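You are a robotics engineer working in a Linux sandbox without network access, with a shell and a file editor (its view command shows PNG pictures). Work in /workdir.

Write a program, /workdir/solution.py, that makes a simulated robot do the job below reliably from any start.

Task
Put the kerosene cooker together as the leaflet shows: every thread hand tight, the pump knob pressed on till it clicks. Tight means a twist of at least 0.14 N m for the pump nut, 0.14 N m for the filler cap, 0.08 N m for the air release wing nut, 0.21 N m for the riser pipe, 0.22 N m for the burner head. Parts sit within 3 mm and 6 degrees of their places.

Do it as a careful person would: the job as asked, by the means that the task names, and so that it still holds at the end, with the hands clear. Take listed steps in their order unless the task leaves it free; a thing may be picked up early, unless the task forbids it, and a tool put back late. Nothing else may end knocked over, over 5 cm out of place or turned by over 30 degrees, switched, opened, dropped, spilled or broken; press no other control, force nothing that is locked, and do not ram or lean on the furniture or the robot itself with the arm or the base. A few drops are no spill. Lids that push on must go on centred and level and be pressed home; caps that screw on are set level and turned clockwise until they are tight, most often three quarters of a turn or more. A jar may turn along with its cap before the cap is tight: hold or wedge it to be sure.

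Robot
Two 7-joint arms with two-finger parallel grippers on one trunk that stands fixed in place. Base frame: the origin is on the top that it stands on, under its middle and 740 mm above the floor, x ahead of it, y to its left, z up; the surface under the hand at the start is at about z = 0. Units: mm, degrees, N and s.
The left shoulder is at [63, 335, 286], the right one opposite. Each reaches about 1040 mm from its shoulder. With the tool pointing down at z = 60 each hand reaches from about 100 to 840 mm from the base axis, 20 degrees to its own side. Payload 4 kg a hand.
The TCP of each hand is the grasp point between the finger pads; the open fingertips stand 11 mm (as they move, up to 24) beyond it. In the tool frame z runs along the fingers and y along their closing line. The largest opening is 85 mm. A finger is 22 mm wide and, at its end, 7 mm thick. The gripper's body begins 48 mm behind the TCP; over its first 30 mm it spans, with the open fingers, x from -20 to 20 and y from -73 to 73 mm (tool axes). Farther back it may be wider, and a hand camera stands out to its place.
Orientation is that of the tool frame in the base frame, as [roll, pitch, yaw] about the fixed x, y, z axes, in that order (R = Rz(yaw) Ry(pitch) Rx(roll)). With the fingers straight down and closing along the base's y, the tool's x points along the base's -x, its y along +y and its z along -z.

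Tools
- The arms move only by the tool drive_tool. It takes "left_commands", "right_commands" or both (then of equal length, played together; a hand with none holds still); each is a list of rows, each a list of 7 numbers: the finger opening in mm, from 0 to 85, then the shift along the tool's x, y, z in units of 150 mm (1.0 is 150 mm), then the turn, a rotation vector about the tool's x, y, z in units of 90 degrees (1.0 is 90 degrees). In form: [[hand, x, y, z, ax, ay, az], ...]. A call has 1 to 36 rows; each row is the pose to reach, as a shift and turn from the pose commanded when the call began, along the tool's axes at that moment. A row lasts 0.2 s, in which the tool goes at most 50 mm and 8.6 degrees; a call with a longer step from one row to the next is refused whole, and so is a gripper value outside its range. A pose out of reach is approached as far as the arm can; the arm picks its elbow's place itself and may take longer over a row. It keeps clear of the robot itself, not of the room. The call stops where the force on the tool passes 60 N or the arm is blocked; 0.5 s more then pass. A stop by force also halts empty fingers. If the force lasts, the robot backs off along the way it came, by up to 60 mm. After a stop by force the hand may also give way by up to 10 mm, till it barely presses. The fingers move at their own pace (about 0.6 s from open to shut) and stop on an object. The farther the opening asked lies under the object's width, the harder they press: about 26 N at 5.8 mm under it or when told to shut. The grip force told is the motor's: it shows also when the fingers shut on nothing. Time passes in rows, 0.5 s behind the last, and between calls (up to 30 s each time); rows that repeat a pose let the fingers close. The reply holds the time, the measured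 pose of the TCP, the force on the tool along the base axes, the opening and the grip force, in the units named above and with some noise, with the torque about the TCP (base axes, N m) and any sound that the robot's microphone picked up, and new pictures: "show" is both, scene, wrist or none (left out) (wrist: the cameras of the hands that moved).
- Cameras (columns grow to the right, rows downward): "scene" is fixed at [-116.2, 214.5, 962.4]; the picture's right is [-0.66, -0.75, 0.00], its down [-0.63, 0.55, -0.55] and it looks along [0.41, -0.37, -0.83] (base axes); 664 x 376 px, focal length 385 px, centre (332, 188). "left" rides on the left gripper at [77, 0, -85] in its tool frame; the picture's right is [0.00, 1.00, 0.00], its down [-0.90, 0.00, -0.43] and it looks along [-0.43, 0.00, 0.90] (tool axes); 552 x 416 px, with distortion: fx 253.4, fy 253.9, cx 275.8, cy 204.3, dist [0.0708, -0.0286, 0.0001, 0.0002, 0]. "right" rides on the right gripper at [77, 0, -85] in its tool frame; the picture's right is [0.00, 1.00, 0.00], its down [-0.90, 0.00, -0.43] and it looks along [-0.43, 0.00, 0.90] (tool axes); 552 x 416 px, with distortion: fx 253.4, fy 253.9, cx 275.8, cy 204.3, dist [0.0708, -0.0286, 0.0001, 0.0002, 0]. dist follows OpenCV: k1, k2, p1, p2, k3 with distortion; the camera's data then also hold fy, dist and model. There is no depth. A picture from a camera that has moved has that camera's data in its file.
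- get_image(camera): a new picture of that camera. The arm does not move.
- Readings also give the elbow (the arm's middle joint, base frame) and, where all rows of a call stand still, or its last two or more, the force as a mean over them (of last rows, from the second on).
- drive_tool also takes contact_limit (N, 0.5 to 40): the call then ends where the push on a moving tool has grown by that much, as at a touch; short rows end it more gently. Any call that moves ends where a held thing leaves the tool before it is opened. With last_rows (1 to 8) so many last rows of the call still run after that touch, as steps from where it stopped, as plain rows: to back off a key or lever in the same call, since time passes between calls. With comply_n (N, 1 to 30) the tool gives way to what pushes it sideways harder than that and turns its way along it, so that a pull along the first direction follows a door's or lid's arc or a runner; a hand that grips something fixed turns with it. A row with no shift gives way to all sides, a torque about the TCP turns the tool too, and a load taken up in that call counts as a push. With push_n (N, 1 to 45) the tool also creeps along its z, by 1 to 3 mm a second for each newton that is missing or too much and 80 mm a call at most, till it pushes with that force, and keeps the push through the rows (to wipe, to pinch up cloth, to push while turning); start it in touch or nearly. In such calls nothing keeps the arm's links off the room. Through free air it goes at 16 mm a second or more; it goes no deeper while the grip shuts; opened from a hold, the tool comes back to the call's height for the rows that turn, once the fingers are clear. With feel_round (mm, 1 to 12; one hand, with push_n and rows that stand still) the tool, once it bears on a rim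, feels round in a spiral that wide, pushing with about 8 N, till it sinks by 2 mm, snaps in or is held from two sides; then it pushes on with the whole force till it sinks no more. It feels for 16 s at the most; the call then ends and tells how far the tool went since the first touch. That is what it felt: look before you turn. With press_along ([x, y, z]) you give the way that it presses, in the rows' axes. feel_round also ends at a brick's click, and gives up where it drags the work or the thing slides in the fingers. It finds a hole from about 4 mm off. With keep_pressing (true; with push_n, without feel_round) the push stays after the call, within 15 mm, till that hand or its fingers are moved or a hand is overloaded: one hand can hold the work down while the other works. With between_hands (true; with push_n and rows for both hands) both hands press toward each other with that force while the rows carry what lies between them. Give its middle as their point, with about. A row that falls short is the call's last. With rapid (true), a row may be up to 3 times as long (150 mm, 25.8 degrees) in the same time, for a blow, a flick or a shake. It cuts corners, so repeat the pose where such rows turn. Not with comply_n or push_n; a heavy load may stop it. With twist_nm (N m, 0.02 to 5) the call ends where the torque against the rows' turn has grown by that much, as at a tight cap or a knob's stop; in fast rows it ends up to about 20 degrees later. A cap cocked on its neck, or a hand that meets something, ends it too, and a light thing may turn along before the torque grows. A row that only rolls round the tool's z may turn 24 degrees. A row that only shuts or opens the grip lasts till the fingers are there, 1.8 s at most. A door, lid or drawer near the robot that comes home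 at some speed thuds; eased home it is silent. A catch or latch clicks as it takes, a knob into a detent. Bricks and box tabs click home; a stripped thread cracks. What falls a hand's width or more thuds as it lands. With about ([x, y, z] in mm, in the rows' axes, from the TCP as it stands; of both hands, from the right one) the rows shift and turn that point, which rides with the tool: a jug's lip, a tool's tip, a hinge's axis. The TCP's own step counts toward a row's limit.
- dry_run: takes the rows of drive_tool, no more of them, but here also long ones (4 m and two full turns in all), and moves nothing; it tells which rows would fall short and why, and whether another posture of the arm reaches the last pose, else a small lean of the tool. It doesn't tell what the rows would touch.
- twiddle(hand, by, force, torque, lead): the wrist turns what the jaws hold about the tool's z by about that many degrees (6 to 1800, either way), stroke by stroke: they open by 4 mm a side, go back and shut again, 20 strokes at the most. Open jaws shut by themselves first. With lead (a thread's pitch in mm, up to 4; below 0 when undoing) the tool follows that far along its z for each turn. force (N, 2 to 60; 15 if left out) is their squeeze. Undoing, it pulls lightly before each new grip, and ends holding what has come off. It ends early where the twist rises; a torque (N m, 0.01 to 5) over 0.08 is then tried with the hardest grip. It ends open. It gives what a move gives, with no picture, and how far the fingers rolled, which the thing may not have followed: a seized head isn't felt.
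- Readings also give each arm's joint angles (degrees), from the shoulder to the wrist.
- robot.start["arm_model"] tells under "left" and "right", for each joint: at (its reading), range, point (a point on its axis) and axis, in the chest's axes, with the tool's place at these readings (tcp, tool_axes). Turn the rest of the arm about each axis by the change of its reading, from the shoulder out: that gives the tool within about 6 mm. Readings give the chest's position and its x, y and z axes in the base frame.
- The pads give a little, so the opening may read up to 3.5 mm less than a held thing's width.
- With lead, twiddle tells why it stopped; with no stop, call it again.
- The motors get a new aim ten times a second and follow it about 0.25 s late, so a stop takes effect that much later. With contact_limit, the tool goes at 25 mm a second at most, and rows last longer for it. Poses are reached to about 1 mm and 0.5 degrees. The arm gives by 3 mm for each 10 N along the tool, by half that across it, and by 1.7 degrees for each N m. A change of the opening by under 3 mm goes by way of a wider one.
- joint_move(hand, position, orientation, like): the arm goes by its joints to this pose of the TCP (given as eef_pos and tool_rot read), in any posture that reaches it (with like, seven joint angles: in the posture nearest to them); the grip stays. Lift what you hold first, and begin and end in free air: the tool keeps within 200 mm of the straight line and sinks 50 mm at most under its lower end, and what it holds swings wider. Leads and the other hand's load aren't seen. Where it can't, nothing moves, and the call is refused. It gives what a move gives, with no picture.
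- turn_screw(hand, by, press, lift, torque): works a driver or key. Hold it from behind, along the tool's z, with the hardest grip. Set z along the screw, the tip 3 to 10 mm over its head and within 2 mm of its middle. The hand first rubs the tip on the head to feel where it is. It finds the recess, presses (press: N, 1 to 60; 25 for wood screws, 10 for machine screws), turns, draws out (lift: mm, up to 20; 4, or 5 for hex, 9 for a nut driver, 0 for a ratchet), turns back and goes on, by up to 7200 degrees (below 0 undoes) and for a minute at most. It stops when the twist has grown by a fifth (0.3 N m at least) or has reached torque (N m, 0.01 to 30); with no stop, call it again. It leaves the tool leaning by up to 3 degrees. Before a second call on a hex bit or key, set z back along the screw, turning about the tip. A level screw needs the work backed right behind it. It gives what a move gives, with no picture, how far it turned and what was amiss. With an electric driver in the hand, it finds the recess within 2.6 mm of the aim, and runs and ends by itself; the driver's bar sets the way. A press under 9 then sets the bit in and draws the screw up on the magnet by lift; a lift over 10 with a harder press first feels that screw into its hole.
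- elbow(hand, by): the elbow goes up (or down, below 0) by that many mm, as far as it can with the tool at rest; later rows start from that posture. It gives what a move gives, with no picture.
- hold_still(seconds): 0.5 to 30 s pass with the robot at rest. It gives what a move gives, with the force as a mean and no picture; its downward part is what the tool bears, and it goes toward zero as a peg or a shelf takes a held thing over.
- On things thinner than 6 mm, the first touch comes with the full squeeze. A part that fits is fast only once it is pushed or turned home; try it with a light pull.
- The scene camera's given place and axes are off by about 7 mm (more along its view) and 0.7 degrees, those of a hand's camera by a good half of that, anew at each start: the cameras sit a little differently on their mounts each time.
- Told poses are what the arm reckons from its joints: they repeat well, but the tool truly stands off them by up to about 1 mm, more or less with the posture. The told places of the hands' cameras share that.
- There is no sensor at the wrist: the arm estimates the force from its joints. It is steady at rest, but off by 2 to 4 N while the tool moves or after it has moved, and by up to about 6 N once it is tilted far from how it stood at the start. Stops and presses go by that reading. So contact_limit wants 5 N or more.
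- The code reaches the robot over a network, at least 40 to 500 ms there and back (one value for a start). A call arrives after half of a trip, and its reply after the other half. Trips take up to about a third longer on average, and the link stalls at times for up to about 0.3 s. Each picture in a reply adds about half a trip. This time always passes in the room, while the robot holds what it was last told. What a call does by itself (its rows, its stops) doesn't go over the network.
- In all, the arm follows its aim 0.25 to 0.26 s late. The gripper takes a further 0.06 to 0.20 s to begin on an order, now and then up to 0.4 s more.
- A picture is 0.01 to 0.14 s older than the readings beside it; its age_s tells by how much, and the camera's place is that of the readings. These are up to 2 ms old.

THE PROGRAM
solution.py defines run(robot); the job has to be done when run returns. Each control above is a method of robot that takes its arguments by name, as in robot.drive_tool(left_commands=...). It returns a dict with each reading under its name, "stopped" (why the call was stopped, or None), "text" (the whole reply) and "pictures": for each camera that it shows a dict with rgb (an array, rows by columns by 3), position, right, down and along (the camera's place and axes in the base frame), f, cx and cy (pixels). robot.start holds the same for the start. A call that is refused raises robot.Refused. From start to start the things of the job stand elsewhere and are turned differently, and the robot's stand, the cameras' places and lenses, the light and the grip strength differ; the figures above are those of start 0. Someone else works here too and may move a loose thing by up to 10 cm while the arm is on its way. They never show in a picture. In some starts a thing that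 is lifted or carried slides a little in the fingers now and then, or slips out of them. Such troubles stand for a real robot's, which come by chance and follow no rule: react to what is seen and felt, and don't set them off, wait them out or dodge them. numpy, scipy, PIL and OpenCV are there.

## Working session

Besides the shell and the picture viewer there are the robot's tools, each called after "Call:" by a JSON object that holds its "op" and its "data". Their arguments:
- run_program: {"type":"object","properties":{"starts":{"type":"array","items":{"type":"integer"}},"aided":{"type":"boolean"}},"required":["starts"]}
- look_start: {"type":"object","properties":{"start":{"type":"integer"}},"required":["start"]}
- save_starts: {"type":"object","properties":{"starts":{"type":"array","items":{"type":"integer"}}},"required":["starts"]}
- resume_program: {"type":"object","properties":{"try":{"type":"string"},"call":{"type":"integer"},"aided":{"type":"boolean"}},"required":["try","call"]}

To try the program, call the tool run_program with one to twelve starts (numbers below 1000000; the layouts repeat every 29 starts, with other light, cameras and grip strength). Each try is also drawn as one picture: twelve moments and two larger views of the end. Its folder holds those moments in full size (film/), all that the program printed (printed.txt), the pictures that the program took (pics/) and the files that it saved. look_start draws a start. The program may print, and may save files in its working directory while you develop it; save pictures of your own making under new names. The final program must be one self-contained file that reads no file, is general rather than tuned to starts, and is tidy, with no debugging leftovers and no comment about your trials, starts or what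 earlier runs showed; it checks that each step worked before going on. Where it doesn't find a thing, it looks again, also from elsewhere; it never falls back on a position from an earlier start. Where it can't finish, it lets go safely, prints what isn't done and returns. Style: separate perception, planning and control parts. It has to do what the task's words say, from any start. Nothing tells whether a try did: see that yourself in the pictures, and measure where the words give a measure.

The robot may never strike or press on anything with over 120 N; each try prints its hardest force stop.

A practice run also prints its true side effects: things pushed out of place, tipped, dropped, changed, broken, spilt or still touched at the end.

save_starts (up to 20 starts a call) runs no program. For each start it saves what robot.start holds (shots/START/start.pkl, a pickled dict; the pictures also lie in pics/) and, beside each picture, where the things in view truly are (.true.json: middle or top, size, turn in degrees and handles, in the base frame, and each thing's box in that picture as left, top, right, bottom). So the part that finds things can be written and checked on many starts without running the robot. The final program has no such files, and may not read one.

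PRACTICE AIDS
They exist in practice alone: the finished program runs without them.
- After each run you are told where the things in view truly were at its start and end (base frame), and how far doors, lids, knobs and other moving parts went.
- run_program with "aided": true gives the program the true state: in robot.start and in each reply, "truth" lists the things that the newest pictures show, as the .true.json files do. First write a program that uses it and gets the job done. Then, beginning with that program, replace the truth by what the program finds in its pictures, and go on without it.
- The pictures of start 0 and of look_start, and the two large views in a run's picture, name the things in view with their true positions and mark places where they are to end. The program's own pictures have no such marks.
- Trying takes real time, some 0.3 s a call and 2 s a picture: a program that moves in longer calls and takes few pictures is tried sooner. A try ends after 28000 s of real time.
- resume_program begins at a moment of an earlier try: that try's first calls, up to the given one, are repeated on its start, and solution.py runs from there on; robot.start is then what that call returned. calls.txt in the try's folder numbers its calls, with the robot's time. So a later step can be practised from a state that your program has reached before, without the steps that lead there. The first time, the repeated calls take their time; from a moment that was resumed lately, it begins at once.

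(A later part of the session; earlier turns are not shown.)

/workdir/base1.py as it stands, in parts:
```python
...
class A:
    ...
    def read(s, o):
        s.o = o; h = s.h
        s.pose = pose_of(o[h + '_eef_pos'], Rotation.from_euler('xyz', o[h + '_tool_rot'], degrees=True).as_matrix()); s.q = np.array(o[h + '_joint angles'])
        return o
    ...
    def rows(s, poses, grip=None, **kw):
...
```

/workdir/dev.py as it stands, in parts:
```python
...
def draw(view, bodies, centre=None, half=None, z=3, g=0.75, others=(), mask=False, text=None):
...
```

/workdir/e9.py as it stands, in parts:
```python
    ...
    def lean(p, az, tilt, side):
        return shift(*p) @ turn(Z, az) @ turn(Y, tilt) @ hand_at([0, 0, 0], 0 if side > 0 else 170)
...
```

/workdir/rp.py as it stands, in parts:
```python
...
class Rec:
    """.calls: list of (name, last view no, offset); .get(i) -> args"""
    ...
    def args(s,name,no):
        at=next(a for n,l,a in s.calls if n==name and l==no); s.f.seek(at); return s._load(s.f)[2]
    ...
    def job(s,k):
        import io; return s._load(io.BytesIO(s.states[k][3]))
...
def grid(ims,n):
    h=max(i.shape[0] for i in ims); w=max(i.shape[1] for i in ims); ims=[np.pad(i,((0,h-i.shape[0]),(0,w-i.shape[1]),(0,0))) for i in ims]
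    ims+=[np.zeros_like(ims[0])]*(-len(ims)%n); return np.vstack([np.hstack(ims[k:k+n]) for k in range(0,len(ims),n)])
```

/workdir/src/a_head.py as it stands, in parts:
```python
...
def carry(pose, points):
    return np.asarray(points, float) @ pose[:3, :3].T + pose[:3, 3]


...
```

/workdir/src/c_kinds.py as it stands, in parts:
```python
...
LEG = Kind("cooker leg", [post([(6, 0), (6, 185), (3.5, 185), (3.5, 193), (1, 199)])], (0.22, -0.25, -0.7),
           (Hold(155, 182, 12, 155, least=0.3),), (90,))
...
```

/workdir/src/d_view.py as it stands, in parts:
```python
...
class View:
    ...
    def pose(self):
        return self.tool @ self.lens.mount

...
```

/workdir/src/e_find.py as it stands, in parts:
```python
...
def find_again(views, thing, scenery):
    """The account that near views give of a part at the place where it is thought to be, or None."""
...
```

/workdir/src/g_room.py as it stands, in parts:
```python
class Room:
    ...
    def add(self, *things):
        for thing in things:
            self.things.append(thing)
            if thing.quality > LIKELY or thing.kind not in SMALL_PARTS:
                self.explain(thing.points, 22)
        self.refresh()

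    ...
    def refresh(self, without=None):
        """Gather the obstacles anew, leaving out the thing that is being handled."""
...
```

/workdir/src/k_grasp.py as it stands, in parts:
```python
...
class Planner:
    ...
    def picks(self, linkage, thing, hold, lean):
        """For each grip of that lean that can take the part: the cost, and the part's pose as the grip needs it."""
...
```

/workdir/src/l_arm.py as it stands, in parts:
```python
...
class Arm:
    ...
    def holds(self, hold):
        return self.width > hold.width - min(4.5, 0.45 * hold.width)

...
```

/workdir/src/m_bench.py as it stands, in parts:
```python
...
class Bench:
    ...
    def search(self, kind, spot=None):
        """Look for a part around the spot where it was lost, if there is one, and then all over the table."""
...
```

```bash
cd /workdir; cat > st.py <<'E'
import re,glob,sys,collections
D=collections.defaultdict(list)
for f in sorted(sum((glob.glob(f'runs/{r}_start*/log.txt') for r in sys.argv[1:]),[])):
    kind=None; rows=[]
    for l in list(open(f))+['== end cpu']:
        m=re.search(r'== (.*) cpu',l)
        if m:
            if rows:
                need=rows[0][1]; D[kind].append(f[5:-8].ljust(12)+lean.ljust(4)+' '.join(f'{t-need:+d}{"R" if r else ""}({w})' for t,_,r,w in rows if t>need-130 or r))
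            kind=m[1]; rows=[]
        m=re.search(r"'lean (\d+)'",l)
        if m: lean=m[1]
        m=re.search(r'stroke (-?\d+)/(\d+) (RESISTED)? twist (\S+)',l)
        if m: rows.append((int(m[1]),int(m[2]),bool(m[3]),m[4]))
for k,v in D.items(): print(k); print('\n'.join(v))
E
python st.py 022 020
```

```text
air release wing nut
020_start1  0   +0(0.17) +1R(0.19) +3R(0.13)
020_start12 0   +0(0.11) +0R(0.15) +1R(-0.01)
020_start16 0   +0(0.21) +1R(0.12) +3R(0.16)
020_start17 0   +0(0.22) +1R(0.22) +5R(0.67)
020_start2  0   +0(0.17) +1R(0.02) +5R(-0.08)
020_start25 0   +0(0.11) +2R(0.43) +16R(0.42)
020_start6  0   -2120R(0.01) +0(0.17) +1R(0.25) +2R(0.50)
020_start7  0   +0(0.15) +1R(-0.10) +3R(0.20)
020_start8  0   +0(0.21) +1R(0.34) +2R(0.61)
022_start32 0   +0(0.20) +20R(0.33) +60(0.27)
022_start35 8   +0(0.09) +3R(0.41) +43R(0.49)
022_start36 0   +0(0.17) +1R(0.41) +5R(0.62)
022_start42 0   +0(0.22) +2R(0.33) +42R(0.47)
022_start44 0   +0(0.10) +0R(0.29) +5R(0.59)
022_start48 0   +0(0.15) +6R(0.43) +46R(0.44)
022_start49 0   +0(0.07) +6R(0.42) +18R(0.27)
022_start51 8   -1472R(0.05) -315R(0.01) -7R(-0.12)
022_start53 0   +0R(0.33) +0R(0.04)
022_start56 0   +0(0.10) +1R(0.36) +3R(0.67)
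riser pipe
020_start10 0   -120(0.00) +0(0.06) +7R(-0.27) +19R(-0.14)
020_start12 0   -120(0.04) -40(-0.08) +35R(-0.34) +39R(-0.26)
020_start16 0   -90(0.05) +0(0.17) +23R(-0.25) +26R(-0.17)
020_start17 0   -120(-0.11) -40(-0.01) +40R(0.34) +57R(-0.03)
020_start2  0   -90(0.04) +0(0.13) +15R(-0.12) +31R(0.04)
020_start25 0   -90(0.00) -1R(-0.03) +32R(0.00)
020_start7  0   -120(0.06) -40(-0.02) +40(0.01) +93R(-0.05) +112R(0.09)
020_start8  0   -120(-0.13) -40(0.00) +8R(-0.14) +25R(-0.15)
022_start36 0   -120(-0.05) -40(0.03) +39R(-0.10) +49R(0.15)
022_start42 0   -810R(-0.04) -533R(-0.01) -50R(-0.02) -10(0.02) +17R(-0.03)
022_start44 0   -120(0.05) -40(-0.02) +15R(-0.15) +55(0.07) +71R(-0.01)
022_start48 0   -120(-0.02) -40(-0.03) +40(-0.02) +95R(-0.04) +102R(-0.35)
022_start49 0   -120(-0.03) -40(0.10) +40(0.19) +120(0.16) +200(0.00) +280(0.11) +360(-0.05) +440(-0.16) +520(-0.09) +532R(0.02) +572(0.14) +652(-0.09) +704R(-0.05)
022_start51 0   -120(0.03) -40(-0.04) -2R(0.00) +13R(0.02)
022_start56 0   -120(0.06) -40(-0.05) +38R(-0.27) +45R(0.09)
burner head
020_start10 0   -100R(-0.38) -96R(-0.19)
020_start12 0   -105R(-0.21) -102R(-0.20)
020_start16 0   -102R(-0.22) -99R(0.11)
020_start17 0   -102R(-0.21) -99R(-0.08)
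020_start2  0   -102R(-0.27) -99R(-0.18)
020_start25 0   -106R(-0.12) -99R(-0.13)
020_start7  0   -96R(-0.50) -94R(-0.24)
020_start8  0   -101R(-0.18) -97R(-0.19)
022_start36 0   -103R(-0.20) -99R(-0.17)
022_start42 0   -96R(-0.05) -94R(-0.18)
022_start44 0   -102R(-0.21) -98R(-0.38)
022_start48 8   -102R(-0.15) -100R(-0.22)
022_start49 0   -98R(-0.05) -96R(-0.17)
022_start51 0   -994R(-0.02) -75R(-0.15) -74R(-0.38)
022_start56 0   -103R(-0.15) -101R(-0.18)
pump nut
020_start11 0   -100(0.06) +9R(-0.26) +16R(-0.14)
020_start12 0   +5R(-0.22) +21R(-0.12)
020_start16 0   -7R(-0.18) +0R(-0.17)
020_start17 0   -120(0.03) +9R(-0.12) +16R(-0.09)
020_start2  0   +2R(-0.21) +7R(-0.22)
020_start25 0   -120(0.04) +47R(-0.11) +87(0.19) +105R(-0.11)
020_start7  0   -600R(0.31) -80(0.12) +53R(-0.16) +66R(0.04)
020_start8  0   -120(-0.12) +9R(-0.03) +11R(-0.03)
022_start36 0   +0R(-0.03) +14R(-0.04)
022_start40 0   -120(0.00) +3R(-0.18) +9R(-0.18)
022_start42 0   -120(0.15) -5R(-0.02) +24R(-0.01)
022_start44 0   -120(0.04) +120(0.02) +121R(-0.15) +125R(-0.09)
022_start48 0   -120(-0.05) +10R(-0.12) +12R(-0.14)
022_start49 0   -120(0.10) +19R(-0.21) +59(0.05) +165R(-0.09)
022_start51 0   -120(-0.07) +16R(-0.15) +20R(-0.02)
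022_start56 0   +30R(-0.01) +39R(-0.03)
filler cap
020_start12 0   -8R(-0.23) +13R(-0.10)
020_start16 0   +17R(-0.16) +20R(-0.15)
020_start17 0   +8R(-0.12) +29R(-0.15)
020_start2  0   +2R(-0.22) +7R(-0.18)
020_start25 0   -1R(-0.19) +39(0.17) +50R(-0.05)
020_start6  0   -943R(0.01) +8R(-0.13) +8R(-0.07)
020_start7  0   -120(0.17) +16R(-0.06) +32R(-0.18)
020_start8  0   -120(-0.05) +3R(-0.17) +19R(-0.13)
022_start35 0   +22R(0.00) +25R(-0.05)
022_start36 0   +3R(-0.13) +17R(-0.20)
022_start42 0   -120(-0.16) -1R(-0.18) +39(0.17) +190R(0.03)
022_start44 0   -120(0.06) +18R(-0.25) +34R(-0.15)
022_start48 0   -120(0.14) +14R(-0.14) +21R(-0.05)
022_start49 0   +70(0.15) +107R(-0.09) +114R(-0.22)
022_start51 0   -766R(-0.03) -6(0.21) +7R(0.03) +24R(-0.13)
022_start53 0   -3R(-0.22) +1R(-0.16)
022_start56 0   +17R(-0.10) +47R(-0.21)
```

```bash
cd /workdir; grep -A32 "slipped" runs/022_start36/log.txt | tail -42 | cut -c1-200; echo; grep -B2 -A22 "FORCED" runs/022_start34/log.txt | cut -c1-200 | head -30;  echo; grep -A200 "FORCED" runs/022_start40/log.txt | grep -A100 "== cooker leg" | tail -1;  awk '/FORCED/{n++} n==2' runs/022_start40/log.txt | cut -c1-200
```

```text
 427.0 #126   find_cooker v39 q0.56 n555 d[ 0.  -0.2  0. ] at [ 380.  -274.6   -0. ] 85.3  0.1s
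 433.8 #128   probe 6 True left 6.1 part [ 384.  -221.    77.7] [0.1, 0.0, 2.3]
 438.0 #131   find_cooker v40 q0.59 n554 d[ 0.  -0.1 -0. ] at [ 380.  -274.6   -0.1] 85.3  0.1s
 438.0 #131   find_on_cooker v40 p plunger q0.48 n74 [ 383.8 -220.8  117.9] t0.3 d[-0.4 -0.1 -0. ]  0.1s
 438.0 #131 == air release wing nut cpu 61 mem 313 00:02:56
 438.0 #131   plan ('R', np.float64(2.7), 'lean 0', None) 0.3s
 441.4 #132   went left [357.1  33.  335. ] 1 tres 0.0 [46. 15.  1. 84. -0. 81.  1.]
 446.5 #133   went right [ 316.5 -500.6  166.1] 1 tres 0.0 [-34.  12.  -1. 123.   1.  45. -79.]
--
1470.3 #529 SETBACK it slipped out of the fingers [ 270.8 -192.4  431.4] call<swing<follow<travel<approach<align<insert<mou
1470.3 #529 SEARCH cooker leg [ 270.8 -192.4  431.4]
1479.7 #531   went right [ 277.8 -187.8  210. ] 2 tres 0.0 [ 30.   1.  -2. 126.  -0.  54. 120.]
1490.9 #535   went right [ 277.8 -187.8  300. ] 2 tres 0.0 [ 29.  -5.  -3. 113.  -0.  72.   1.]
1491.9 #536   large od holder q0.70 n196 [103.8 -19.1  20. ] t0.0 0.4s
1491.9 #536   rods ['ooker leg q0.51 n137 [103.1 -19.1 105.5] t0.0']
1491.9 #536   stray ooker leg q0.36 n185 [ 385.2 -124.9   88.5] t135.0 4.0s
1498.8 #537   went right [ 385.2 -124.9  213.1] 1 tres 0.0 [ 32.  16.   0. 106.   0.  58.   0.]
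1499.9 #538   find_again v110 ooker leg q0.11 n226 [ 385.8 -137.    95.2] t135.9 moved [  0.6 -12.1   6.7]  0.1s
1507.3 #539   went right [ 385.2 -124.9  213.1] 1 tres 0.0 [ 32.  16.   0. 106.  -0.  58. 120.]
1508.4 #540   stray ooker leg q0.63 n282 [ 460.2 -157.9    8.4] t91.1 2.2s
1508.4 #540   find_again v111 ooker leg q0.63 n282 [ 460.2 -157.9    8.4] t91.1 moved [ 75.1 -33.  -80.1]  2.4s
1508.4 #540   scrutiny ooker leg q0.36 n185 [ 385.2 -124.9   88.5] t135.0 -> ooker leg q0.63 n282 [ 460.2 -157.9    8.4] t91.1 2 
1508.4 #540   plan None 0.5s
1508.4 #540 SETBACK there is no way to take it [ 460.2 -157.9    8.4] plan<take
1508.4 #540 SEARCH cooker leg [ 460.2 -157.9    8.4]
1513.5 #541   went right [ 460.2 -157.9  210. ] 1 tres 0.0 [ 27.  23.   5.  96.  -2.  61. 122.]
1522.1 #543   went right [ 460.2 -157.9  210. ] 1 tres 0.0 [23. 23. -0. 97.  0. 61.  0.]
1523.1 #544   large od holder q0.33 n43 [108.4 -18.3  20. ] t0.0 0.5s
1523.1 #544   stray ooker leg q0.71 n302 [ 460.4 -158.     8.3] t91.5 4.3s
1537.5 #546   went right [ 460.4 -158.   130. ] 2 tres 0.0 [  24.   29.    1.  104.   -0.   47. -119.]
1538.5 #547   find_again v114 ooker leg q0.59 n172 [ 460.4 -157.2    7.6] t90.3 moved [-0.   0.8 -0.8]  0.1s
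1548.3 #549   went right [ 460.4 -158.   220. ] 2 tres 0.0 [23. 22. -0. 96.  0. 62.  0.]
1549.4 #550   find_again v115 ooker leg q0.67 n318 [ 460.3 -157.6    8.6] t91.3 moved [-0.1  0.5  0.3]  0.2s
1549.4 #550   scrutiny ooker leg q0.71 n302 [ 460.4 -158.     8.3] t91.5 -> ooker leg q0.67 n318 [ 460.3 -157.6    8.6] t91.3 2 
1549.4 #550   plan None 0.5s
1549.4 #550 SETBACK there is no way to take it [ 460.3 -157.6    8.6] plan<take
1549.4 #550 SEARCH cooker leg [ 460.3 -157.6    8.6]
1552.0 #551   went right [ 460.3 -157.6  210. ] 1 tres 0.0 [23. 23. -1. 97.  0. 60.  0.]
1560.4 #553   went right [ 460.3 -157.6  210. ] 1 tres 0.0 [ 22.  23.  -2.  97.   1.  60. 120.]
1561.4 #554   large od holder q0.29 n41 [107.1 -18.7  20. ] t0.0 0.5s
1561.4 #554   stray ooker leg q0.72 n304 [ 460.6 -158.3    8.4] t91.5 4.2s
1581.6 #556   went right [ 460.6 -158.3  130. ] 2 tres 0.0 [  23.   29.    0.  104.   -0.   47. -120.]

 249.2 #67   lifted 12.0 21.3 [ -0.2  -0.  178.7]
 252.8 #68   went left [ 238.3 -146.1  300. ] 1 tres 0.0 [ 65.  12.  -3. 100.  -3.  43.   9.]
 252.8 #68   FORCED DROP [ 238.3 -146.1  300. ]
 254.5 #69 HEARD thud
 257.1 #71 SETBACK it slipped out of the fingers [ 238.2 -146.3  299.9] call<drive<grip<_drop<mount
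 257.1 #71 SEARCH cooker leg [ 238.2 -146.3  299.9]
 259.6 #72   went left [ 238.2 -146.3  210. ] 1 tres 0.0 [69. 32. -1. 82.  0. 66. -0.]
 269.3 #75   went left [ 238.2 -146.3  210. ] 1 tres 0.0 [ 70.  31.   0.  82.  -0.  66. 120.]
 270.2 #76   large od holder q0.75 n502 [189.5 -44.9  20. ] t0.0 0.3s
 270.2 #76   rods ['p plunger q0.57 n90 [ 181.7 -148.6   46. ] t0.3', 'ooker leg q0.40 n131 [189.3 -44.7 105.5] t0.2', 'ooker leg q0.53 n387 [193.1   6.6 105.6] t0.2', 'ooker leg q0.50 n282 [196.3  59
 270.2 #76   stray ooker leg q0.68 n284 [294.  -86.4   6. ] t89.6 3.6s
 276.4 #77   went left [294.  -86.4 130. ] 1 tres 0.0 [ 60.  34.  -0.  95.   0.  51. 120.]
 277.3 #78   find_again v27 ooker leg q0.60 n180 [293.6 -85.9   5.9] t89.6 moved [-0.3  0.4 -0. ]  0.1s
 284.5 #79   went left [294.  -86.4 130. ] 1 tres 0.0 [60. 34.  0. 95. -0. 51.  0.]
 285.4 #80   find_again v28 ooker leg q0.57 n375 [293.6 -86.1   5.9] t89.7 moved [-0.4  0.3 -0. ]  0.1s
 285.4 #80   scrutiny ooker leg q0.68 n284 [294.  -86.4   6. ] t89.6 -> ooker leg q0.57 n375 [293.6 -86.1   5.9] t89.7 2 
 285.4 #80   plan None 0.4s
 285.4 #80 SETBACK there is no way to take it [293.6 -86.1   5.9] plan<take
 285.4 #80 SEARCH cooker leg [293.6 -86.1   5.9]
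 288.1 #81   went left [293.6 -86.1 210. ] 1 tres 0.0 [60. 28. -0. 89.  0. 64. -0.]
 296.1 #83   went left [293.6 -86.1 210. ] 1 tres 0.0 [ 62.  28.   2.  89.  -1.  64. 121.]
 297.0 #84   large od holder q0.71 n458 [189.4 -44.7  20. ] t0.0 0.4s
 297.0 #84   rods ['p plunger q0.46 n89 [ 181.4 -148.2   46. ] t0.0', 'ooker leg q0.50 n102 [188.9 -44.2 105.5] t0.6', 'ooker leg q0.46 n100 [192.8   8.6 105.5] t0.3', 'ooker leg q0.50 n282 [196.3  59
 297.0 #84   stray ooker leg q0.72 n284 [293.9 -85.9   6.1] t90.0 2.5s
 301.7 #85   went left [293.9 -85.9 130. ] 1 tres 0.0 [ 62.  33.   2.  95.  -1.  51. 121.]
--
 546.4 #172   lifted 11.7 23.0 [ -0.7  -0.  179.4]
 548.6 #173   went right [263.2 -69.6 330. ] 1 tres 0.0 [53.  3.  2. 99. -0. 78. 23.]
 548.6 #173   FORCED DROP [263.2 -69.6 330. ]
 552.6 #176 SETBACK it slipped out of the fingers [263.3 -69.8 329.8] call<drive<grip<_drop<mount

 980.6 #368   went left [267.6 -98.3 130. ] 2 tres 0.0 [ 64.  33.  -0.  96.   0.  51. 120.]
 650.4 #246   FORCED DROP [ 188.8 -105.5  300. ]
 651.9 #247 HEARD thud
 654.2 #249 SETBACK it slipped out of the fingers [ 188.9 -105.7  299.5] call<drive<grip<_drop<mount
 654.2 #249 SEARCH cooker leg [ 188.9 -105.7  299.5]
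 657.9 #250   went right [ 189.6 -104.5  210. ] 1 tres 0.0 [ 54.   1.  -5. 126.  -0.  53.   0.]
 667.4 #253   went right [ 189.6 -104.5  210. ] 1 tres 0.0 [ 50.   1. -10. 125.   0.  54. 120.]
 668.3 #254   large od holder q0.79 n511 [111.3 -37.1  20. ] t0.0 0.4s
 668.3 #254   rods ['ooker leg q0.28 n142 [115.2 -92.2 105.4] t2.8']
 668.3 #254   stray ooker leg q0.78 n298 [ 171.1 -168.2    6.6] t89.8 4.2s
 690.2 #256   went right [ 207.2 -115.6  130. ] 2 tres 0.0 [  56.   11.    0.  134.    0.   34. -120.]
 691.1 #257   find_again v65 ooker leg q0.51 n181 [ 171.3 -167.7    6.5] t89.8 moved [ 0.1  0.4 -0.1]  0.1s
 701.7 #259   went right [ 207.2 -115.6  220. ] 2 tres 0.0 [ 52.   0.  -3. 124.   0.  56.   0.]
 702.6 #260   find_again v66 ooker leg q0.71 n332 [ 171.3 -167.7    6.5] t89.8 moved [ 0.1  0.4 -0.1]  0.2s
 702.6 #260   scrutiny ooker leg q0.78 n298 [ 171.1 -168.2    6.6] t89.8 -> ooker leg q0.71 n332 [ 171.3 -167.7    6.5] t89.8 2 
 702.6 #260   plan ('L', np.float64(29.1), 'lean 90', (array([ 173.8, -149.8,    6. ]), 90)) 3.1s
 713.0 #262   went right [ 270.1 -693.7  335. ] 2 tres 0.0 [-60.  15.  -0.  84.   0.  81.   0.]
 725.0 #265   went left [ 153.4 -233.4  147.9] 3 tres 0.0 [  80.   43.   -0.   72.    0.   64. -155.]
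 727.0 #267   find_again v67 ooker leg q0.72 n467 [ 171.1 -167.8    6.3] t89.8 moved [-0.2 -0.1 -0.2]  0.2s
 727.0 #267   followed ooker leg q0.72 n467 [ 171.1 -167.8    6.3] t89.8 3
 729.6 #269   find_again v68 ooker leg q0.73 n634 [ 171.  -167.8    6.2] t89.8 moved [-0.1 -0.  -0.2]  0.3s
 729.6 #269   followed ooker leg q0.73 n634 [ 171.  -167.8    6.2] t89.8 4
 732.8 #270   probe 10 False left 0.3 part  [0.0, -0.3, -0.6]
 737.4 #272   lifted 11.9 29.3 [168.5   0.   20.9]
 753.3 #274   went left [319.7 -65.5  71.9] 2 tres 0.0 [57. 39.  1. 99. -1. 42. 94.]
 754.2 #275   find_in_hand v69 q0.84 n153 d[-0.1  0.  -0. ] r[-0. -0. -0.] at [260.1 -99.6  50.6]  0.2s
 757.4 #277   probe 6 True left 10.5 part [ 173.2 -149.5    9.9] [-0.5, 1.1, -0.3]
 760.3 #279   plan ('L', np.float64(9.0), 'lean 75', None) 0.5s
 769.6 #280   went left [351.6 -47.1 143.3] 1 tres 0.0 [ 43.  35.   0.  92. -17.  59. -63.]
 771.5 #282   find_again v70 ooker leg q0.70 n138 [ 257.4 -101.1    6. ] t90.0 moved [-2.6 -1.1 -0. ]  0.1s
 771.5 #282   followed ooker leg q1.00 n138 [ 257.4 -101.1    6. ] t90.0 1
 773.9 #284   find_again v71 ooker leg q0.73 n297 [ 256.9 -101.7    6. ] t89.9 moved [-0.5 -0.5 -0. ]  0.1s
 773.9 #284   followed ooker leg q1.00 n297 [ 256.9 -101.7    6. ] t89.9 2
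 776.9 #285   probe 10 False left 2.8 part  [-0.2, 0.9, 4.2]
 781.2 #287   lifted 11.9 26.6 [-162.3   -0.    68.1]
 793.1 #288   went left [ 327.2 -325.4  274.4] 1 tres 0.0 [  46.   44.   -2.   94. -104.   56.  138.]
 794.0 #289   find_in_hand v72 q0.83 n107 d[ 3.5  0.3 18.3] r[-0.   6.3 -0.1] at [ 318.8 -355.5  197.5]  0.2s
 794.0 #289   find_cooker v72 q0.94 n3 d[-0.7 -0.8 -0. ] at [ 368.9 -265.1    0. ] -75.1  0.1s
 797.8 #290   went left [ 336.3 -333.1  279.4] 1 tres 0.0 [ 43.  61.  -3.  48. -67.  84. 108.]
 798.7 #291   find_in_hand v73 q0.80 n106 d[-0.   0.  -0.1] r[-0. -0. -0.] at [ 320.4 -349.   199.3]  0.2s
 798.7 #291   find_cooker v73 q0.80 n37 d[ 0.1  0.2 -0. ] at [ 369.  -264.9   -0. ] -75.2  0.1s
 801.3 #293   find_in_hand v74 q0.77 n105 d[-0.   0.1 -0.2] r[-0. -0. -0.] at [ 320.1 -347.7  181.6]  0.2s
 801.3 #293   find_cooker v74 q0.77 n48 d[-0.   0.2  0. ] at [ 369.  -264.7   -0. ] -75.3  0.1s
 805.0 #295   probe 6 True left 46.4 part [ 318.8 -351.3   71. ] [1.4, 1.7, -2.3]
 809.4 #298   probe 6 True left 46.4 part [ 320.9 -348.5   70.8] [1.3, 0.8, -2.5]
 813.7 #301   probe 6 True left 46.3 part [ 317.9 -351.3   70.6] [0.0, 0.9, -3.2]
 817.8 #304   probe 6 True left 46.3 part [ 322.6 -347.3   70.6] [1.6, 1.1, -1.0]
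 822.0 #307   probe 6 True left 46.3 part [ 317.6 -352.4   70.6] [0.9, 2.2, -2.0]
 826.2 #310   went left [ 336.  -332.8  279.3] 2 tres 0.0 [ 42.  61.  -6.  48. -65.  83. 107.]
 827.1 #311   find_in_hand v75 q0.72 n106 d[-1.4  0.1  0.2] r[-0. -0. -0.] at [ 320.5 -348.8  197.9]  0.2s
 827.1 #311   find_cooker v75 q0.75 n31 d[-0.1 -0.1  0. ] at [ 368.9 -264.8   -0. ] -75.3  0.1s
 829.6 #313   find_in_hand v76 q0.70 n105 d[-0.5 -0.  -0.1] r[ 0. -0.  0.] at [ 320.5 -348.8  181.4]  0.2s
 829.6 #313   find_cooker v76 q0.67 n29 d[ 0.4  0.7 -0. ] at [ 369.3 -264.2   -0. ] -75.3  0.1s
 833.7 #315   probe 6 True left 43.4 part [ 319.8 -348.4   68.6] [0.5, 1.6, -2.8]
 838.4 #318   probe 6 True left 44.7 part [ 320.9 -347.5   68.8] [1.2, 1.6, -3.0]
 843.0 #321   probe 6 True left 43.8 part [ 318.3 -347.9   68.5] [1.2, 2.8, -2.5]
 848.0 #324   probe 6 True left 41.0 part [ 322.  -346.3   65.4] [0.5, 1.7, -1.9]
 852.7 #327   probe 6 True left 44.0 part [ 317.3 -351.4   68.5] [0.8, 1.2, -1.6]
 856.8 #330   went left [ 336.1 -332.6  281.1] 2 tres 0.0 [ 41.  61.  -9.  47. -62.  82. 106.]
 857.7 #331   find_in_hand v77 q0.55 n113 d[-0.9 -0.6  0.3] r[ 0.1 -0.   0.1] at [ 320.  -347.5  198.3]  0.2s
 857.7 #331   find_cooker v77 q0.72 n38 d[-0.4 -0.6  0. ] at [ 368.9 -264.7    0. ] -75.3  0.1s
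 860.3 #333   find_in_hand v78 q0.56 n114 d[-0.  -0.2 -0. ] r[ 0.  -0.   0.1] at [ 320.6 -348.   181.4]  0.3s
 860.3 #333   find_cooker v78 q0.73 n44 d[ 0.1  0.2 -0. ] at [ 369.1 -264.5    0. ] -75.3  0.2s
 864.7 #335   probe 6 True left 43.3 part [ 318.7 -350.    67.3] [1.5, 1.4, -2.7]
 882.0 #336   felt [ 334.8 -334.9  247.9] {'stopped': None, "left joints allow a turn about the tool's z of": [70.0, -280.0], 'the left tool went since the first touch': [0.0, -0.7, -1.3]}
 883.6 #337   probe 6 True left 41.9 part [ 318.5 -351.6   65.8] [0.8, 1.7, -2.5]
 888.0 #340   went left [ 335.8 -332.8  282.1] 2 tres 0.0 [ 40.  61. -11.  48. -60.  80. 105.]
 888.9 #341   find_in_hand v79 q0.49 n120 d[-0.  -0.5 -0. ] r[ 0.1 -0.   0.1] at [ 319.7 -347.7  199.3]  0.2s
 888.9 #341   find_cooker v79 q0.61 n38 d[0.1 0.4 0. ] at [ 369.2 -264.1    0. ] -75.4  0.1s
 891.6 #343   find_in_hand v80 q0.50 n121 d[-0.  -0.3  0. ] r[ 0.  -0.   0.1] at [ 321.  -348.3  181.9]  0.3s
 891.6 #343   find_cooker v80 q0.67 n44 d[ 0.  -0.3  0. ] at [ 369.2 -264.5    0. ] -75.2  0.2s
 896.4 #345   probe 6 True left 38.2 part [ 319.2 -349.2   62.9] [1.6, 0.7, -2.8]
 913.8 #346   felt [ 335.4 -333.   243.4] {'stopped': None, "left joints allow a turn about the tool's z of": [70.0, -280.0], 'the left tool went since the first touch': [-0.4, 0.0, -1.3]}
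 915.4 #347   probe 6 True left 37.8 part [ 318.9 -350.    61.7] [1.1, 0.2, -3.1]
 916.9 #348 SETBACK it doesn't go on None insert<mount
 931.7 #351   went left [326.  -63.1  92.6] 3 tres 0.0 [ 45.  39.  -2.  96. -18.  50. -64.]
 932.5 #352   find_in_hand v81 q0.49 n116 d[ 0.4 -0.7  1.3] r[ 0.1 -0.   0.1] at [ 256.2 -101.4   61. ]  0.3s
 936.1 #354   probe 6 False left 0.8 part [ 171.4 -152.4    0.2] [-0.1, 0.3, -1.2]
 938.8 #356   plan ('L', np.float64(5.2), 'lean 42', None) 1.1s
 942.4 #357   went left [395.2 -23.7 123.1] 1 tres 0.0 [ 25.  51.  -1.  78. -33.  80. -41.]
 944.4 #359   find_again v82 ooker leg q0.35 n143 [292.  -85.3  16.4] t81.6 moved [35.4 17.  -0.3]  0.1s
 944.4 #359   followed None None
 944.4 #359 SETBACK it isn't where it was seen [ 256.6 -102.4   16.7] confirm<take
 944.4 #359 SEARCH cooker leg [ 256.6 -102.4   16.7]
 948.0 #360   went left [ 256.6 -102.4  210. ] 1 tres 0.0 [64. 27. -2. 89.  1. 63. -0.]
 957.5 #363   went left [ 256.6 -102.4  210. ] 1 tres 0.0 [  67.   27.    2.   89.   -1.   63. -119.]
 958.4 #364   large od holder q0.79 n526 [111.  -36.9  20. ] t0.0 0.4s
 958.4 #364   rods ['ooker leg q0.28 n142 [115.2 -92.2 105.4] t2.8']
 958.4 #364   stray ooker leg q0.79 n284 [267.6 -98.3   8.3] t88.6 3.9s
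 964.5 #365   went left [267.6 -98.3 130. ] 1 tres 0.0 [  65.   34.    2.   95.   -2.   52. -118.]
 965.4 #366   find_again v85 ooker leg q0.76 n169 [268.2 -98.7   6.2] t89.2 moved [ 0.6 -0.5 -2.1]  0.1s
 980.6 #368   went left [267.6 -98.3 130. ] 2 tres 0.0 [ 64.  33.  -0.  96.   0.  51. 120.]
 981.5 #369   find_again v86 ooker leg q0.69 n366 [268.3 -98.7   5.2] t87.1 moved [ 0.7 -0.5 -3.1]  0.2s
 981.5 #369   scrutiny ooker leg q0.79 n284 [267.6 -98.3   8.3] t88.6 -> ooker leg q0.69 n366 [268.3 -98.7   5.2] t87.1 2 
 981.5 #369   plan ('L', np.float64(7.8), 'lean 50', None) 0.9s
 985.5 #370   went left [402.8 -18.1 123.8] 1 tres 0.0 [ 25.  49.  -2.  79. -30.  76. 136.]
 987.7 #372   find_again v87 ooker leg q0.74 n515 [267.8 -98.7   6.7] t87.6 moved [-0.5  0.1  1.5]  0.3s
 987.7 #372   followed ooker leg q0.74 n515 [267.8 -98.7   6.7] t87.6 3
 990.3 #374   find_again v88 ooker leg q0.76 n691 [267.2 -98.9   7.2] t87.9 moved [-0.6 -0.2  0.5]  0.3s
 990.3 #374   followed ooker leg q0.76 n691 [267.2 -98.9   7.2] t87.9 4
 993.6 #375   probe 10 False left 1.1 part  [-0.5, 0.9, -2.4]
 998.2 #377   lifted 11.6 28.9 [130.3  -0.  134.6]
1006.6 #380   went left [ 306.7 -334.5  286.3] 3 tres 0.0 [ 87.  33.  10.  86.  52.  27. 105.]
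1007.4 #381   find_in_hand v89 q0.82 n161 d[-0.1  1.  -0. ] r[-0.2 -0.   0.2] at [ 320.3 -347.5  199.3]  0.3s
1007.4 #381   find_cooker v89 q0.68 n267 d[ 0.1  0.  -0. ] at [ 369.3 -264.5   -0. ] -75.1  0.2s
1010.3 #383   find_in_hand v90 q0.84 n161 d[-0.   0.2  0. ] r[-0.  -0.   0.1] at [ 320.5 -348.4  182.2]  0.3s
1010.3 #383   find_cooker v90 q0.68 n305 d[ 0.2 -0.  -0. ] at [ 369.5 -264.5   -0.1] -74.9  0.2s
1018.1 #385   probe 6 True left 5.4 part [ 322.9 -350.6   30.1] [2.4, 0.2, -0.3]
1021.4 #388   find_cooker v91 q0.62 n430 d[-0.2 -0.1  0.1] at [ 369.4 -264.6    0. ] -75.1  0.2s
1021.4 #388   find_on_cooker v91 ooker leg q0.78 n140 [ 322.4 -350.4  129.3] t1.3 d[ 0.1 -0.3 -0.2]  0.1s
1021.4 #388 DONE cooker leg
1021.4 #388 == pan support cpu 98 mem 301 00:16:19
1021.4 #388   plan ('L', np.float64(0.6), 'lean 0', None) 0.2s
1029.3 #390   went left [442.2  99.5 147.4] 2 tres 0.0 [ 30.  29.  -0. 100.   0.  51.  -3.]
1031.7 #392   find_again v92 n support q0.04 n1024 [405.1  26.7  11. ] t0.0 moved [-3.2 -9.4 -0. ]  0.1s
1031.7 #392   followed None None
1031.7 #392 SETBACK it isn't where it was seen [408.3  36.   11. ] confirm<take
1031.7 #392 SEARCH pan support [408.3  36.   11. ]
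1033.6 #393   went left [408.3  36.  210. ] 1 tres 0.0 [37. 25. -4. 93.  2. 62. -2.]
1042.6 #396   went left [408.3  36.  210. ] 1 tres 0.0 [  41.   25.    1.   93.   -0.   62. -120.]
1043.5 #397   large n support q0.75 n1736 [320.8  36.2  11. ] t0.0 1.0s
1043.5 #397   plan ('L', np.float64(0.8), 'lean 0', None) 0.2s
1055.3 #398   went left [385.9   5.4 147.4] 1 tres 0.0 [44. 30. -1. 98.  1. 52. 70.]
1057.3 #400   find_again v95 n support q0.71 n1051 [320.8  35.7  11.2] t0.0 moved [-0.1 -0.4  0.2]  0.1s
1057.3 #400   followed n support q0.75 n1051 [320.8  35.7  11.2] t0.0 1
1059.8 #402   find_again v96 n support q0.68 n2195 [320.7  35.6  11.5] t0.0 moved [-0.  -0.2  0.3]  0.2s
1059.8 #402   followed n support q0.75 n2195 [320.7  35.6  11.5] t0.0 2
1063.0 #403   probe 10 False left 0.4 part  [0.2, -1.0, -0.6]
1066.3 #405   lifted 64.0 39.1 [ 0.3 72.  27.2]
1077.2 #407   went left [ 350.6 -195.1  281.2] 2 tres 0.0 [ 61.  43.   1.  48.  -1.  89. -75.]
1078.1 #408   find_in_hand v97 q0.65 n803 d[-0.4 -0.1  0.1] r[-0.  -0.2 -0. ] at [ 368.3 -264.8  264.7]  1.0s
1078.1 #408   find_cooker v97 q0.66 n594 d[-0.4  0.1 -0.1] at [ 369.  -264.5   -0. ] -75.0  0.2s
1081.5 #410   find_in_hand v98 q0.67 n802 d[-0.   0.  -0.1] r[-0.1 -0.  -0. ] at [ 369.5 -263.8  247.1]  1.0s
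1081.5 #410   find_cooker v98 q0.65 n569 d[0.  0.2 0. ] at [ 369.  -264.3   -0. ] -74.8  0.2s
1086.7 #412   probe 6 True left 6.0 part [ 369.  -264.5  216.6] [-0.8, 0.9, -2.1]
1090.4 #415   find_cooker v99 q0.68 n541 d[ 0.  -0.1  0. ] at [ 369.1 -264.4   -0. ] -75.0  0.2s
1090.4 #415   find_on_cooker v99 n support q0.65 n1098 [ 369.2 -264.8  227.2] t0.4 d[ 0.1 -0.4  0.2]  0.2s
1090.4 #415 DONE pan support
1095.8 #416   went left [272.2 117.9 335. ] 1 tres 0.0 [ 42.  -1.  -2. 102.  -0.  78.   0.]
1095.8 #416 END cpu 105 00:17:45
```

```bash
cd /workdir; cat plib.py; grep -A25 "FORCED" runs/022_start35/log.txt | grep "FORCED\|plan\|stray\|lifted\|small\|SETB" | cut -c1-170;  grep -A25 "FORCED" runs/022_start40/log.txt | grep "FORCED\|plan\|stray\|lifted\|SETB" | head -5| cut -c1-170; grep -A12 "== riser" runs/022_start49/log.txt | grep lifted; for k in 42 44 48 49 51 53 56 32 36 34 35 40; do echo $k $(grep lifted runs/022_start$k/log.txt | awk '{print $5}' | tr '\n' ' '); done
cat > t9.py <<'E'
exec(open('plib.py').read())
ims=[]
for run,st,no in (('022_start36',13,115),('022_start34',11,28)):
    R=Rec(run); job=R.job(st); b=job.bench; room=b.room
    vs,th,sc=R.args('find_again',no); th=find_again(vs,th,sc); room.things=list(sc); room.add(th); print(th.pose[:3,3],carry(th.pose,(0,0,199)))
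    ims.append(draw(vs[-1],[th.body],z=1))
    room.refresh(without=th)
    for lean in (-90,90,-75,75,50,-50,42,-42):
        for l in job.planner.linkages:
            print(lean,[round(c,1) for c,_ in job.planner.picks(l,th,LEG.holds[0],lean).values()],end='; ')
    print()
cv2.imwrite('t1.png',grid(ims,2))
E
python t9.py
```

```text
exec(open('pre.py').read())
def linkages(k):
    s=pickle.load(open(f'shots/{k}/start.pkl','rb'))
    return [Linkage(s['arm_model'][h],np.array(s['chest position'])) for h in('left','right')], s['pictures']['scene']['position']
def play(room,L,tank,things):
    pl=Planner(room,L); last=None; out=[]
    for step in STEPS:
        t0=time.time(); c=[t for t in things if t.kind is step.kind]
        if not c: out.append(step.kind.name[-6:]+' -'); room.add(Thing(step.kind,tank.pose@step.place)); continue
        th=min(c,key=lambda t:flat_distance(t.middle,tank.middle)); things.remove(th); s=step.kind.name[-6:]; may=tilt_of(th.pose)+10
        for _ in range(4):
            p=pl.choose(th,step,tank.pose,may,last)
            if p is None: s+=' NONE'; break
            last=p.linkage; lean=tilt_of(p.grip.pose@turn(X,180))*np.sign(-p.grip.pose[0,2])
            s+=f" {'LR'[L.index(last)]}{p.cost:.1f}"+(f'^{lean:.0f}' if abs(lean)>1 else '')
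            if p.spot is None:
                if step.thread: room.refresh(without=th); s+=' w%d'%pl.seating(last,p.grip,step,tank.pose)[2]
                break
            room.remove(th); th=Thing(th.kind,p.spot); room.add(th); may=tilt_of(p.spot)-45; s+=f'>({p.spot[0,3]:.0f},{p.spot[1,3]:.0f},t{tilt_of(p.spot):.0f})'
        room.remove(th); room.add(Thing(step.kind,tank.pose@step.place))
        if time.time()-t0>8: s+=' %.0fs'%(time.time()-t0)
        out.append(s)
    return ' | '.join(out)
def scene(k):
    r=f'016_start{k}'; al,_=load_cal(r); L,mast=linkages(k); room=Room([l.foot for l in L])
    for v in al:
        if v.tag in('first','survey','tank'): room.carve(v)
    things=[Thing(KINDS[n],p,q) for n,p,q in pickle.load(open(f'runs/{r}/all.pkl','rb'))]; room.add(*things)
    return room,L,things
def tank_of(k):
    for f in sorted(glob.glob(f'shots/{k}/pics/*.true.json')):
        J=json.load(open(f)); T=J if isinstance(J,list) else J['things']
        for t in T:
            if t['name']=='cooker tank': return shift(*t['centre'][:2])@turn(Z,t['yaw'])
exec(open('rp.py').read().split("exec(open('pre.py').read())")[1])
def chain(job,th,step,verbose=False):
    """plan/stage until seated"""
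    b=job.bench; room=b.room; pl=job.planner; L=pl.linkages; room.add(th); staged=False; s=''; worst=0; t0=time.time()
    for n in range(5):
        try: p=job.plan(th,step,staged)
        except Setback: s+=' NONE'; worst=999; break
        lean=tilt_of(p.grip.pose@turn(X,180))*np.sign(-p.grip.pose[0,2]); worst=max(worst,p.cost)
        s+=f" {'LR'[L.index(p.linkage)]}{p.cost:.1f}"+(f'^{lean:.0f}' if abs(lean)>1 else '')
        if p.spot is None: break
        room.remove(th); th=Thing(th.kind,p.spot); room.add(th); staged=True; s+=f'>({p.spot[0,3]:.0f},{p.spot[1,3]:.0f},t{tilt_of(p.spot):.0f})'
    else: worst=999; s+=' LOOP'
    room.remove(th); return worst,s+' %.0fs'%(time.time()-t0)
 303.7 #89   FORCED DROP [ 236.9 -276.6  250. ]
 307.2 #92 SETBACK it slipped out of the fingers [ 237.4 -276.4  249.7] call<drive<grip<_drop<mount
 320.4 #97   small 0.4s 
 320.4 #97   plan ('L', np.float64(3.7), 'lean 0', None) 0.3s
 335.7 #107   lifted 23.5 22.9 [-0. -0. 24.]
 364.8 #126   FORCED DROP [211.5 -40.5 300. ]
 368.6 #129 SETBACK it slipped out of the fingers [211.3 -40.6 300.1] call<drive<grip<_drop<mount
 407.8 #142   stray p plunger q0.57 n160 [230.4   5.3   5.9] t93.0 1.4s
 421.3 #147   plan ('L', np.float64(8.8), 'lean 90', None) 6.7s
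 274.5 #79   FORCED DROP [ 143.1 -153.7  250. ]
 278.3 #82 SETBACK it slipped out of the fingers [ 143.1 -153.3  250.1] call<drive<grip<_drop<mount
 298.5 #88   stray p plunger q0.52 n204 [ 144.7 -152.8   80. ] t0.1 1.4s
 302.8 #90   plan ('L', np.float64(1.4), 'lean 8', None) 0.7s
 322.8 #99   lifted 5.9 38.0 [-10.9  -0.   82.5]
 746.9 #281   lifted 28.1 19.6 [-2.9 -0.  28.7]
42 18.0 21.3 18.1 19.0 18.6 18.5 13.8 16.3 22.4 20.0 18.7 22.1 13.7 18.1 15.9 16.6 15.5 15.6 16.1 15.8 18.1
44 23.5 28.0 25.7 23.9 23.6 17.6 24.0 18.6 21.9 20.7 21.8 23.2 20.8 20.7 21.0 20.6 23.6
48 27.2 26.6 24.1 24.3 22.5 22.7 21.9 21.9 25.1 21.7 22.0 21.9 24.6 19.4 24.7 25.1 28.3
49 19.2 18.5 16.3 19.6 19.4 14.1 19.6 19.3 19.5 17.8 19.3 19.4 14.2 14.2 13.8 13.8 19.4
51 27.4 26.6 24.1 27.3 24.9 22.0 27.5 24.9 22.4 24.5 21.8 24.7 24.4 24.6 24.7 27.4
53 35.3 34.2 31.5 35.5
56 32.5 31.5 28.8 29.5 26.4 26.1 19.8 25.9 24.8 25.7
32 19.8 18.6 16.6 16.0
36 29.8 27.5 25.9 29.3 29.8 29.1 29.5 29.5 29.5 29.0 29.5 29.3 29.2 22.5 21.1 21.3
34 21.3 21.9 23.0
35 22.8 22.9 21.2 21.3 19.3 23.0 22.2
40 37.8 38.0 38.9 38.8 38.7 25.4 28.9 29.0 29.0 29.3 26.6 28.9 39.1
[426.23 -64.11  10.93] [ 494.42 -251.      6.31]
-90 []; -90 []; 90 []; 90 []; -75 []; -75 []; 75 []; 75 []; 50 []; 50 []; -50 []; -50 []; 42 []; 42 []; -42 []; -42 []; 
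[ 281.15 -184.8     5.46] [306.09  12.63   6.38]
-90 []; -90 []; 90 []; 90 []; -75 []; -75 []; 75 []; 75 []; 50 []; 50 []; -50 []; -50 []; 42 []; 42 []; -42 []; -42 []; 
```

View /workdir/t1.png

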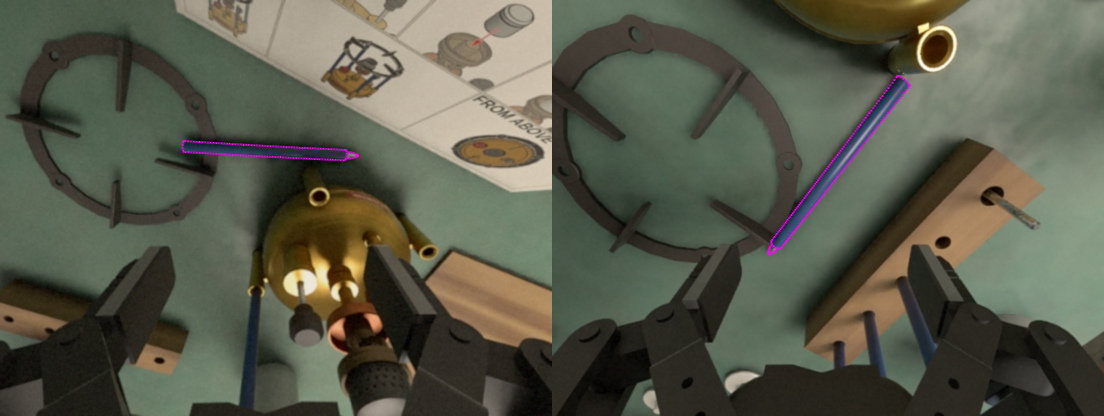

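```bash
cd /workdir; ls; cat build.sh; wc -l src/*; cat devcfg.json
```

```text
base1.py
build.sh
c1.py
c1_018_start14.pkl
c1_018_start18.pkl
c1_018_start3.pkl
c1_019_start0.pkl
c1_019_start1.pkl
c1_019_start16.pkl
c1_019_start21.pkl
c1_019_start25.pkl
c1_019_start3.pkl
c1_019_start4.pkl
c1_019_start7.pkl
c1_019_start9.pkl
c1_020_start1.pkl
c1_020_start10.pkl
c1_020_start11.pkl
c1_020_start12.pkl
c1_020_start16.pkl
c1_020_start17.pkl
c1_020_start2.pkl
c1_020_start25.pkl
c1_020_start5.pkl
c1_020_start6.pkl
c1_020_start7.pkl
c1_020_start8.pkl
c1a.log
c1b.log
c2.py
c3.py
c4.py
c5.py
c6.py
cam.py
dev.py
devcfg.json
e1.py
e10.py
e11.py
e2.py
e3.py
e4.py
e5.py
e6.py
e7.py
e8.py
e9.py
ed.py
ed1.py
ed2.py
exp.py
f1.py
f2.py
g1.py
g10.py
g11.py
g12.py
g2.py
g3.py
g4.py
g5.py
g6.py
g7.py
g8.py
g9.py
h1.py
h2.py
h3.py
h4.py
h5.py
h6.py
h7.py
h8.py
mon.sh
mont.py
old
p1.py
p10.py
p2.py
p3.py
p4.py
p5.py
p6.py
p7.py
p8.py
p9.py
pics
plib.py
pre.py
q1.py
q2.py
q3.py
r1.py
r2.py
r3.py
r4.py
r5.py
r6.py
r7.py
r8.py
rp.py
runs
shots
solution.py
src
st.py
start0
t1.png
t1.py
t2.py
t3.py
t4.py
t5.py
t6.py
t7.py
t8.py
t9.py
tab.py
tankdims.py
tk.py
tmp
trace.py
watch.sh
#!/bin/bash
# usage: build.sh [extra files]
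cd /workdir
cat src/a_head.py src/b_shapes.py src/c_hand.py src/c_kinds.py src/d_view.py src/e_calib.py src/e_find.py src/f_kin.py src/g_room.py src/i_route.py src/j_survey.py src/k_grasp.py src/l_arm.py src/m_bench.py src/n_job.py "$@" > solution.py
python -c "import ast;ast.parse(open('solution.py').read())" && wc -l solution.py
   119 src/a_head.py
   148 src/b_shapes.py
    42 src/c_hand.py
   168 src/c_kinds.py
   216 src/d_view.py
    27 src/e_calib.py
   483 src/e_find.py
    46 src/f_kin.py
    95 src/g_room.py
   129 src/i_route.py
    37 src/j_survey.py
   197 src/k_grasp.py
   141 src/l_arm.py
   250 src/m_bench.py
   332 src/n_job.py
  2430 total
{"all":{"time":2100,"setbacks":12},
"34":{"steps":[11,12,13,14,15],"drop":{"11":[0.3,300,25],"13":[0.4,330,0]}},
"35":{"steps":[0,1,2,3],"drop":{"0":[0.3,250],"1":[0.4,300,25]}},
"40":{"steps":[1,4,5,11,12,13,14,15],"drop":{"1":[0.1,250],"14":[0.3,300,30]}}}
```

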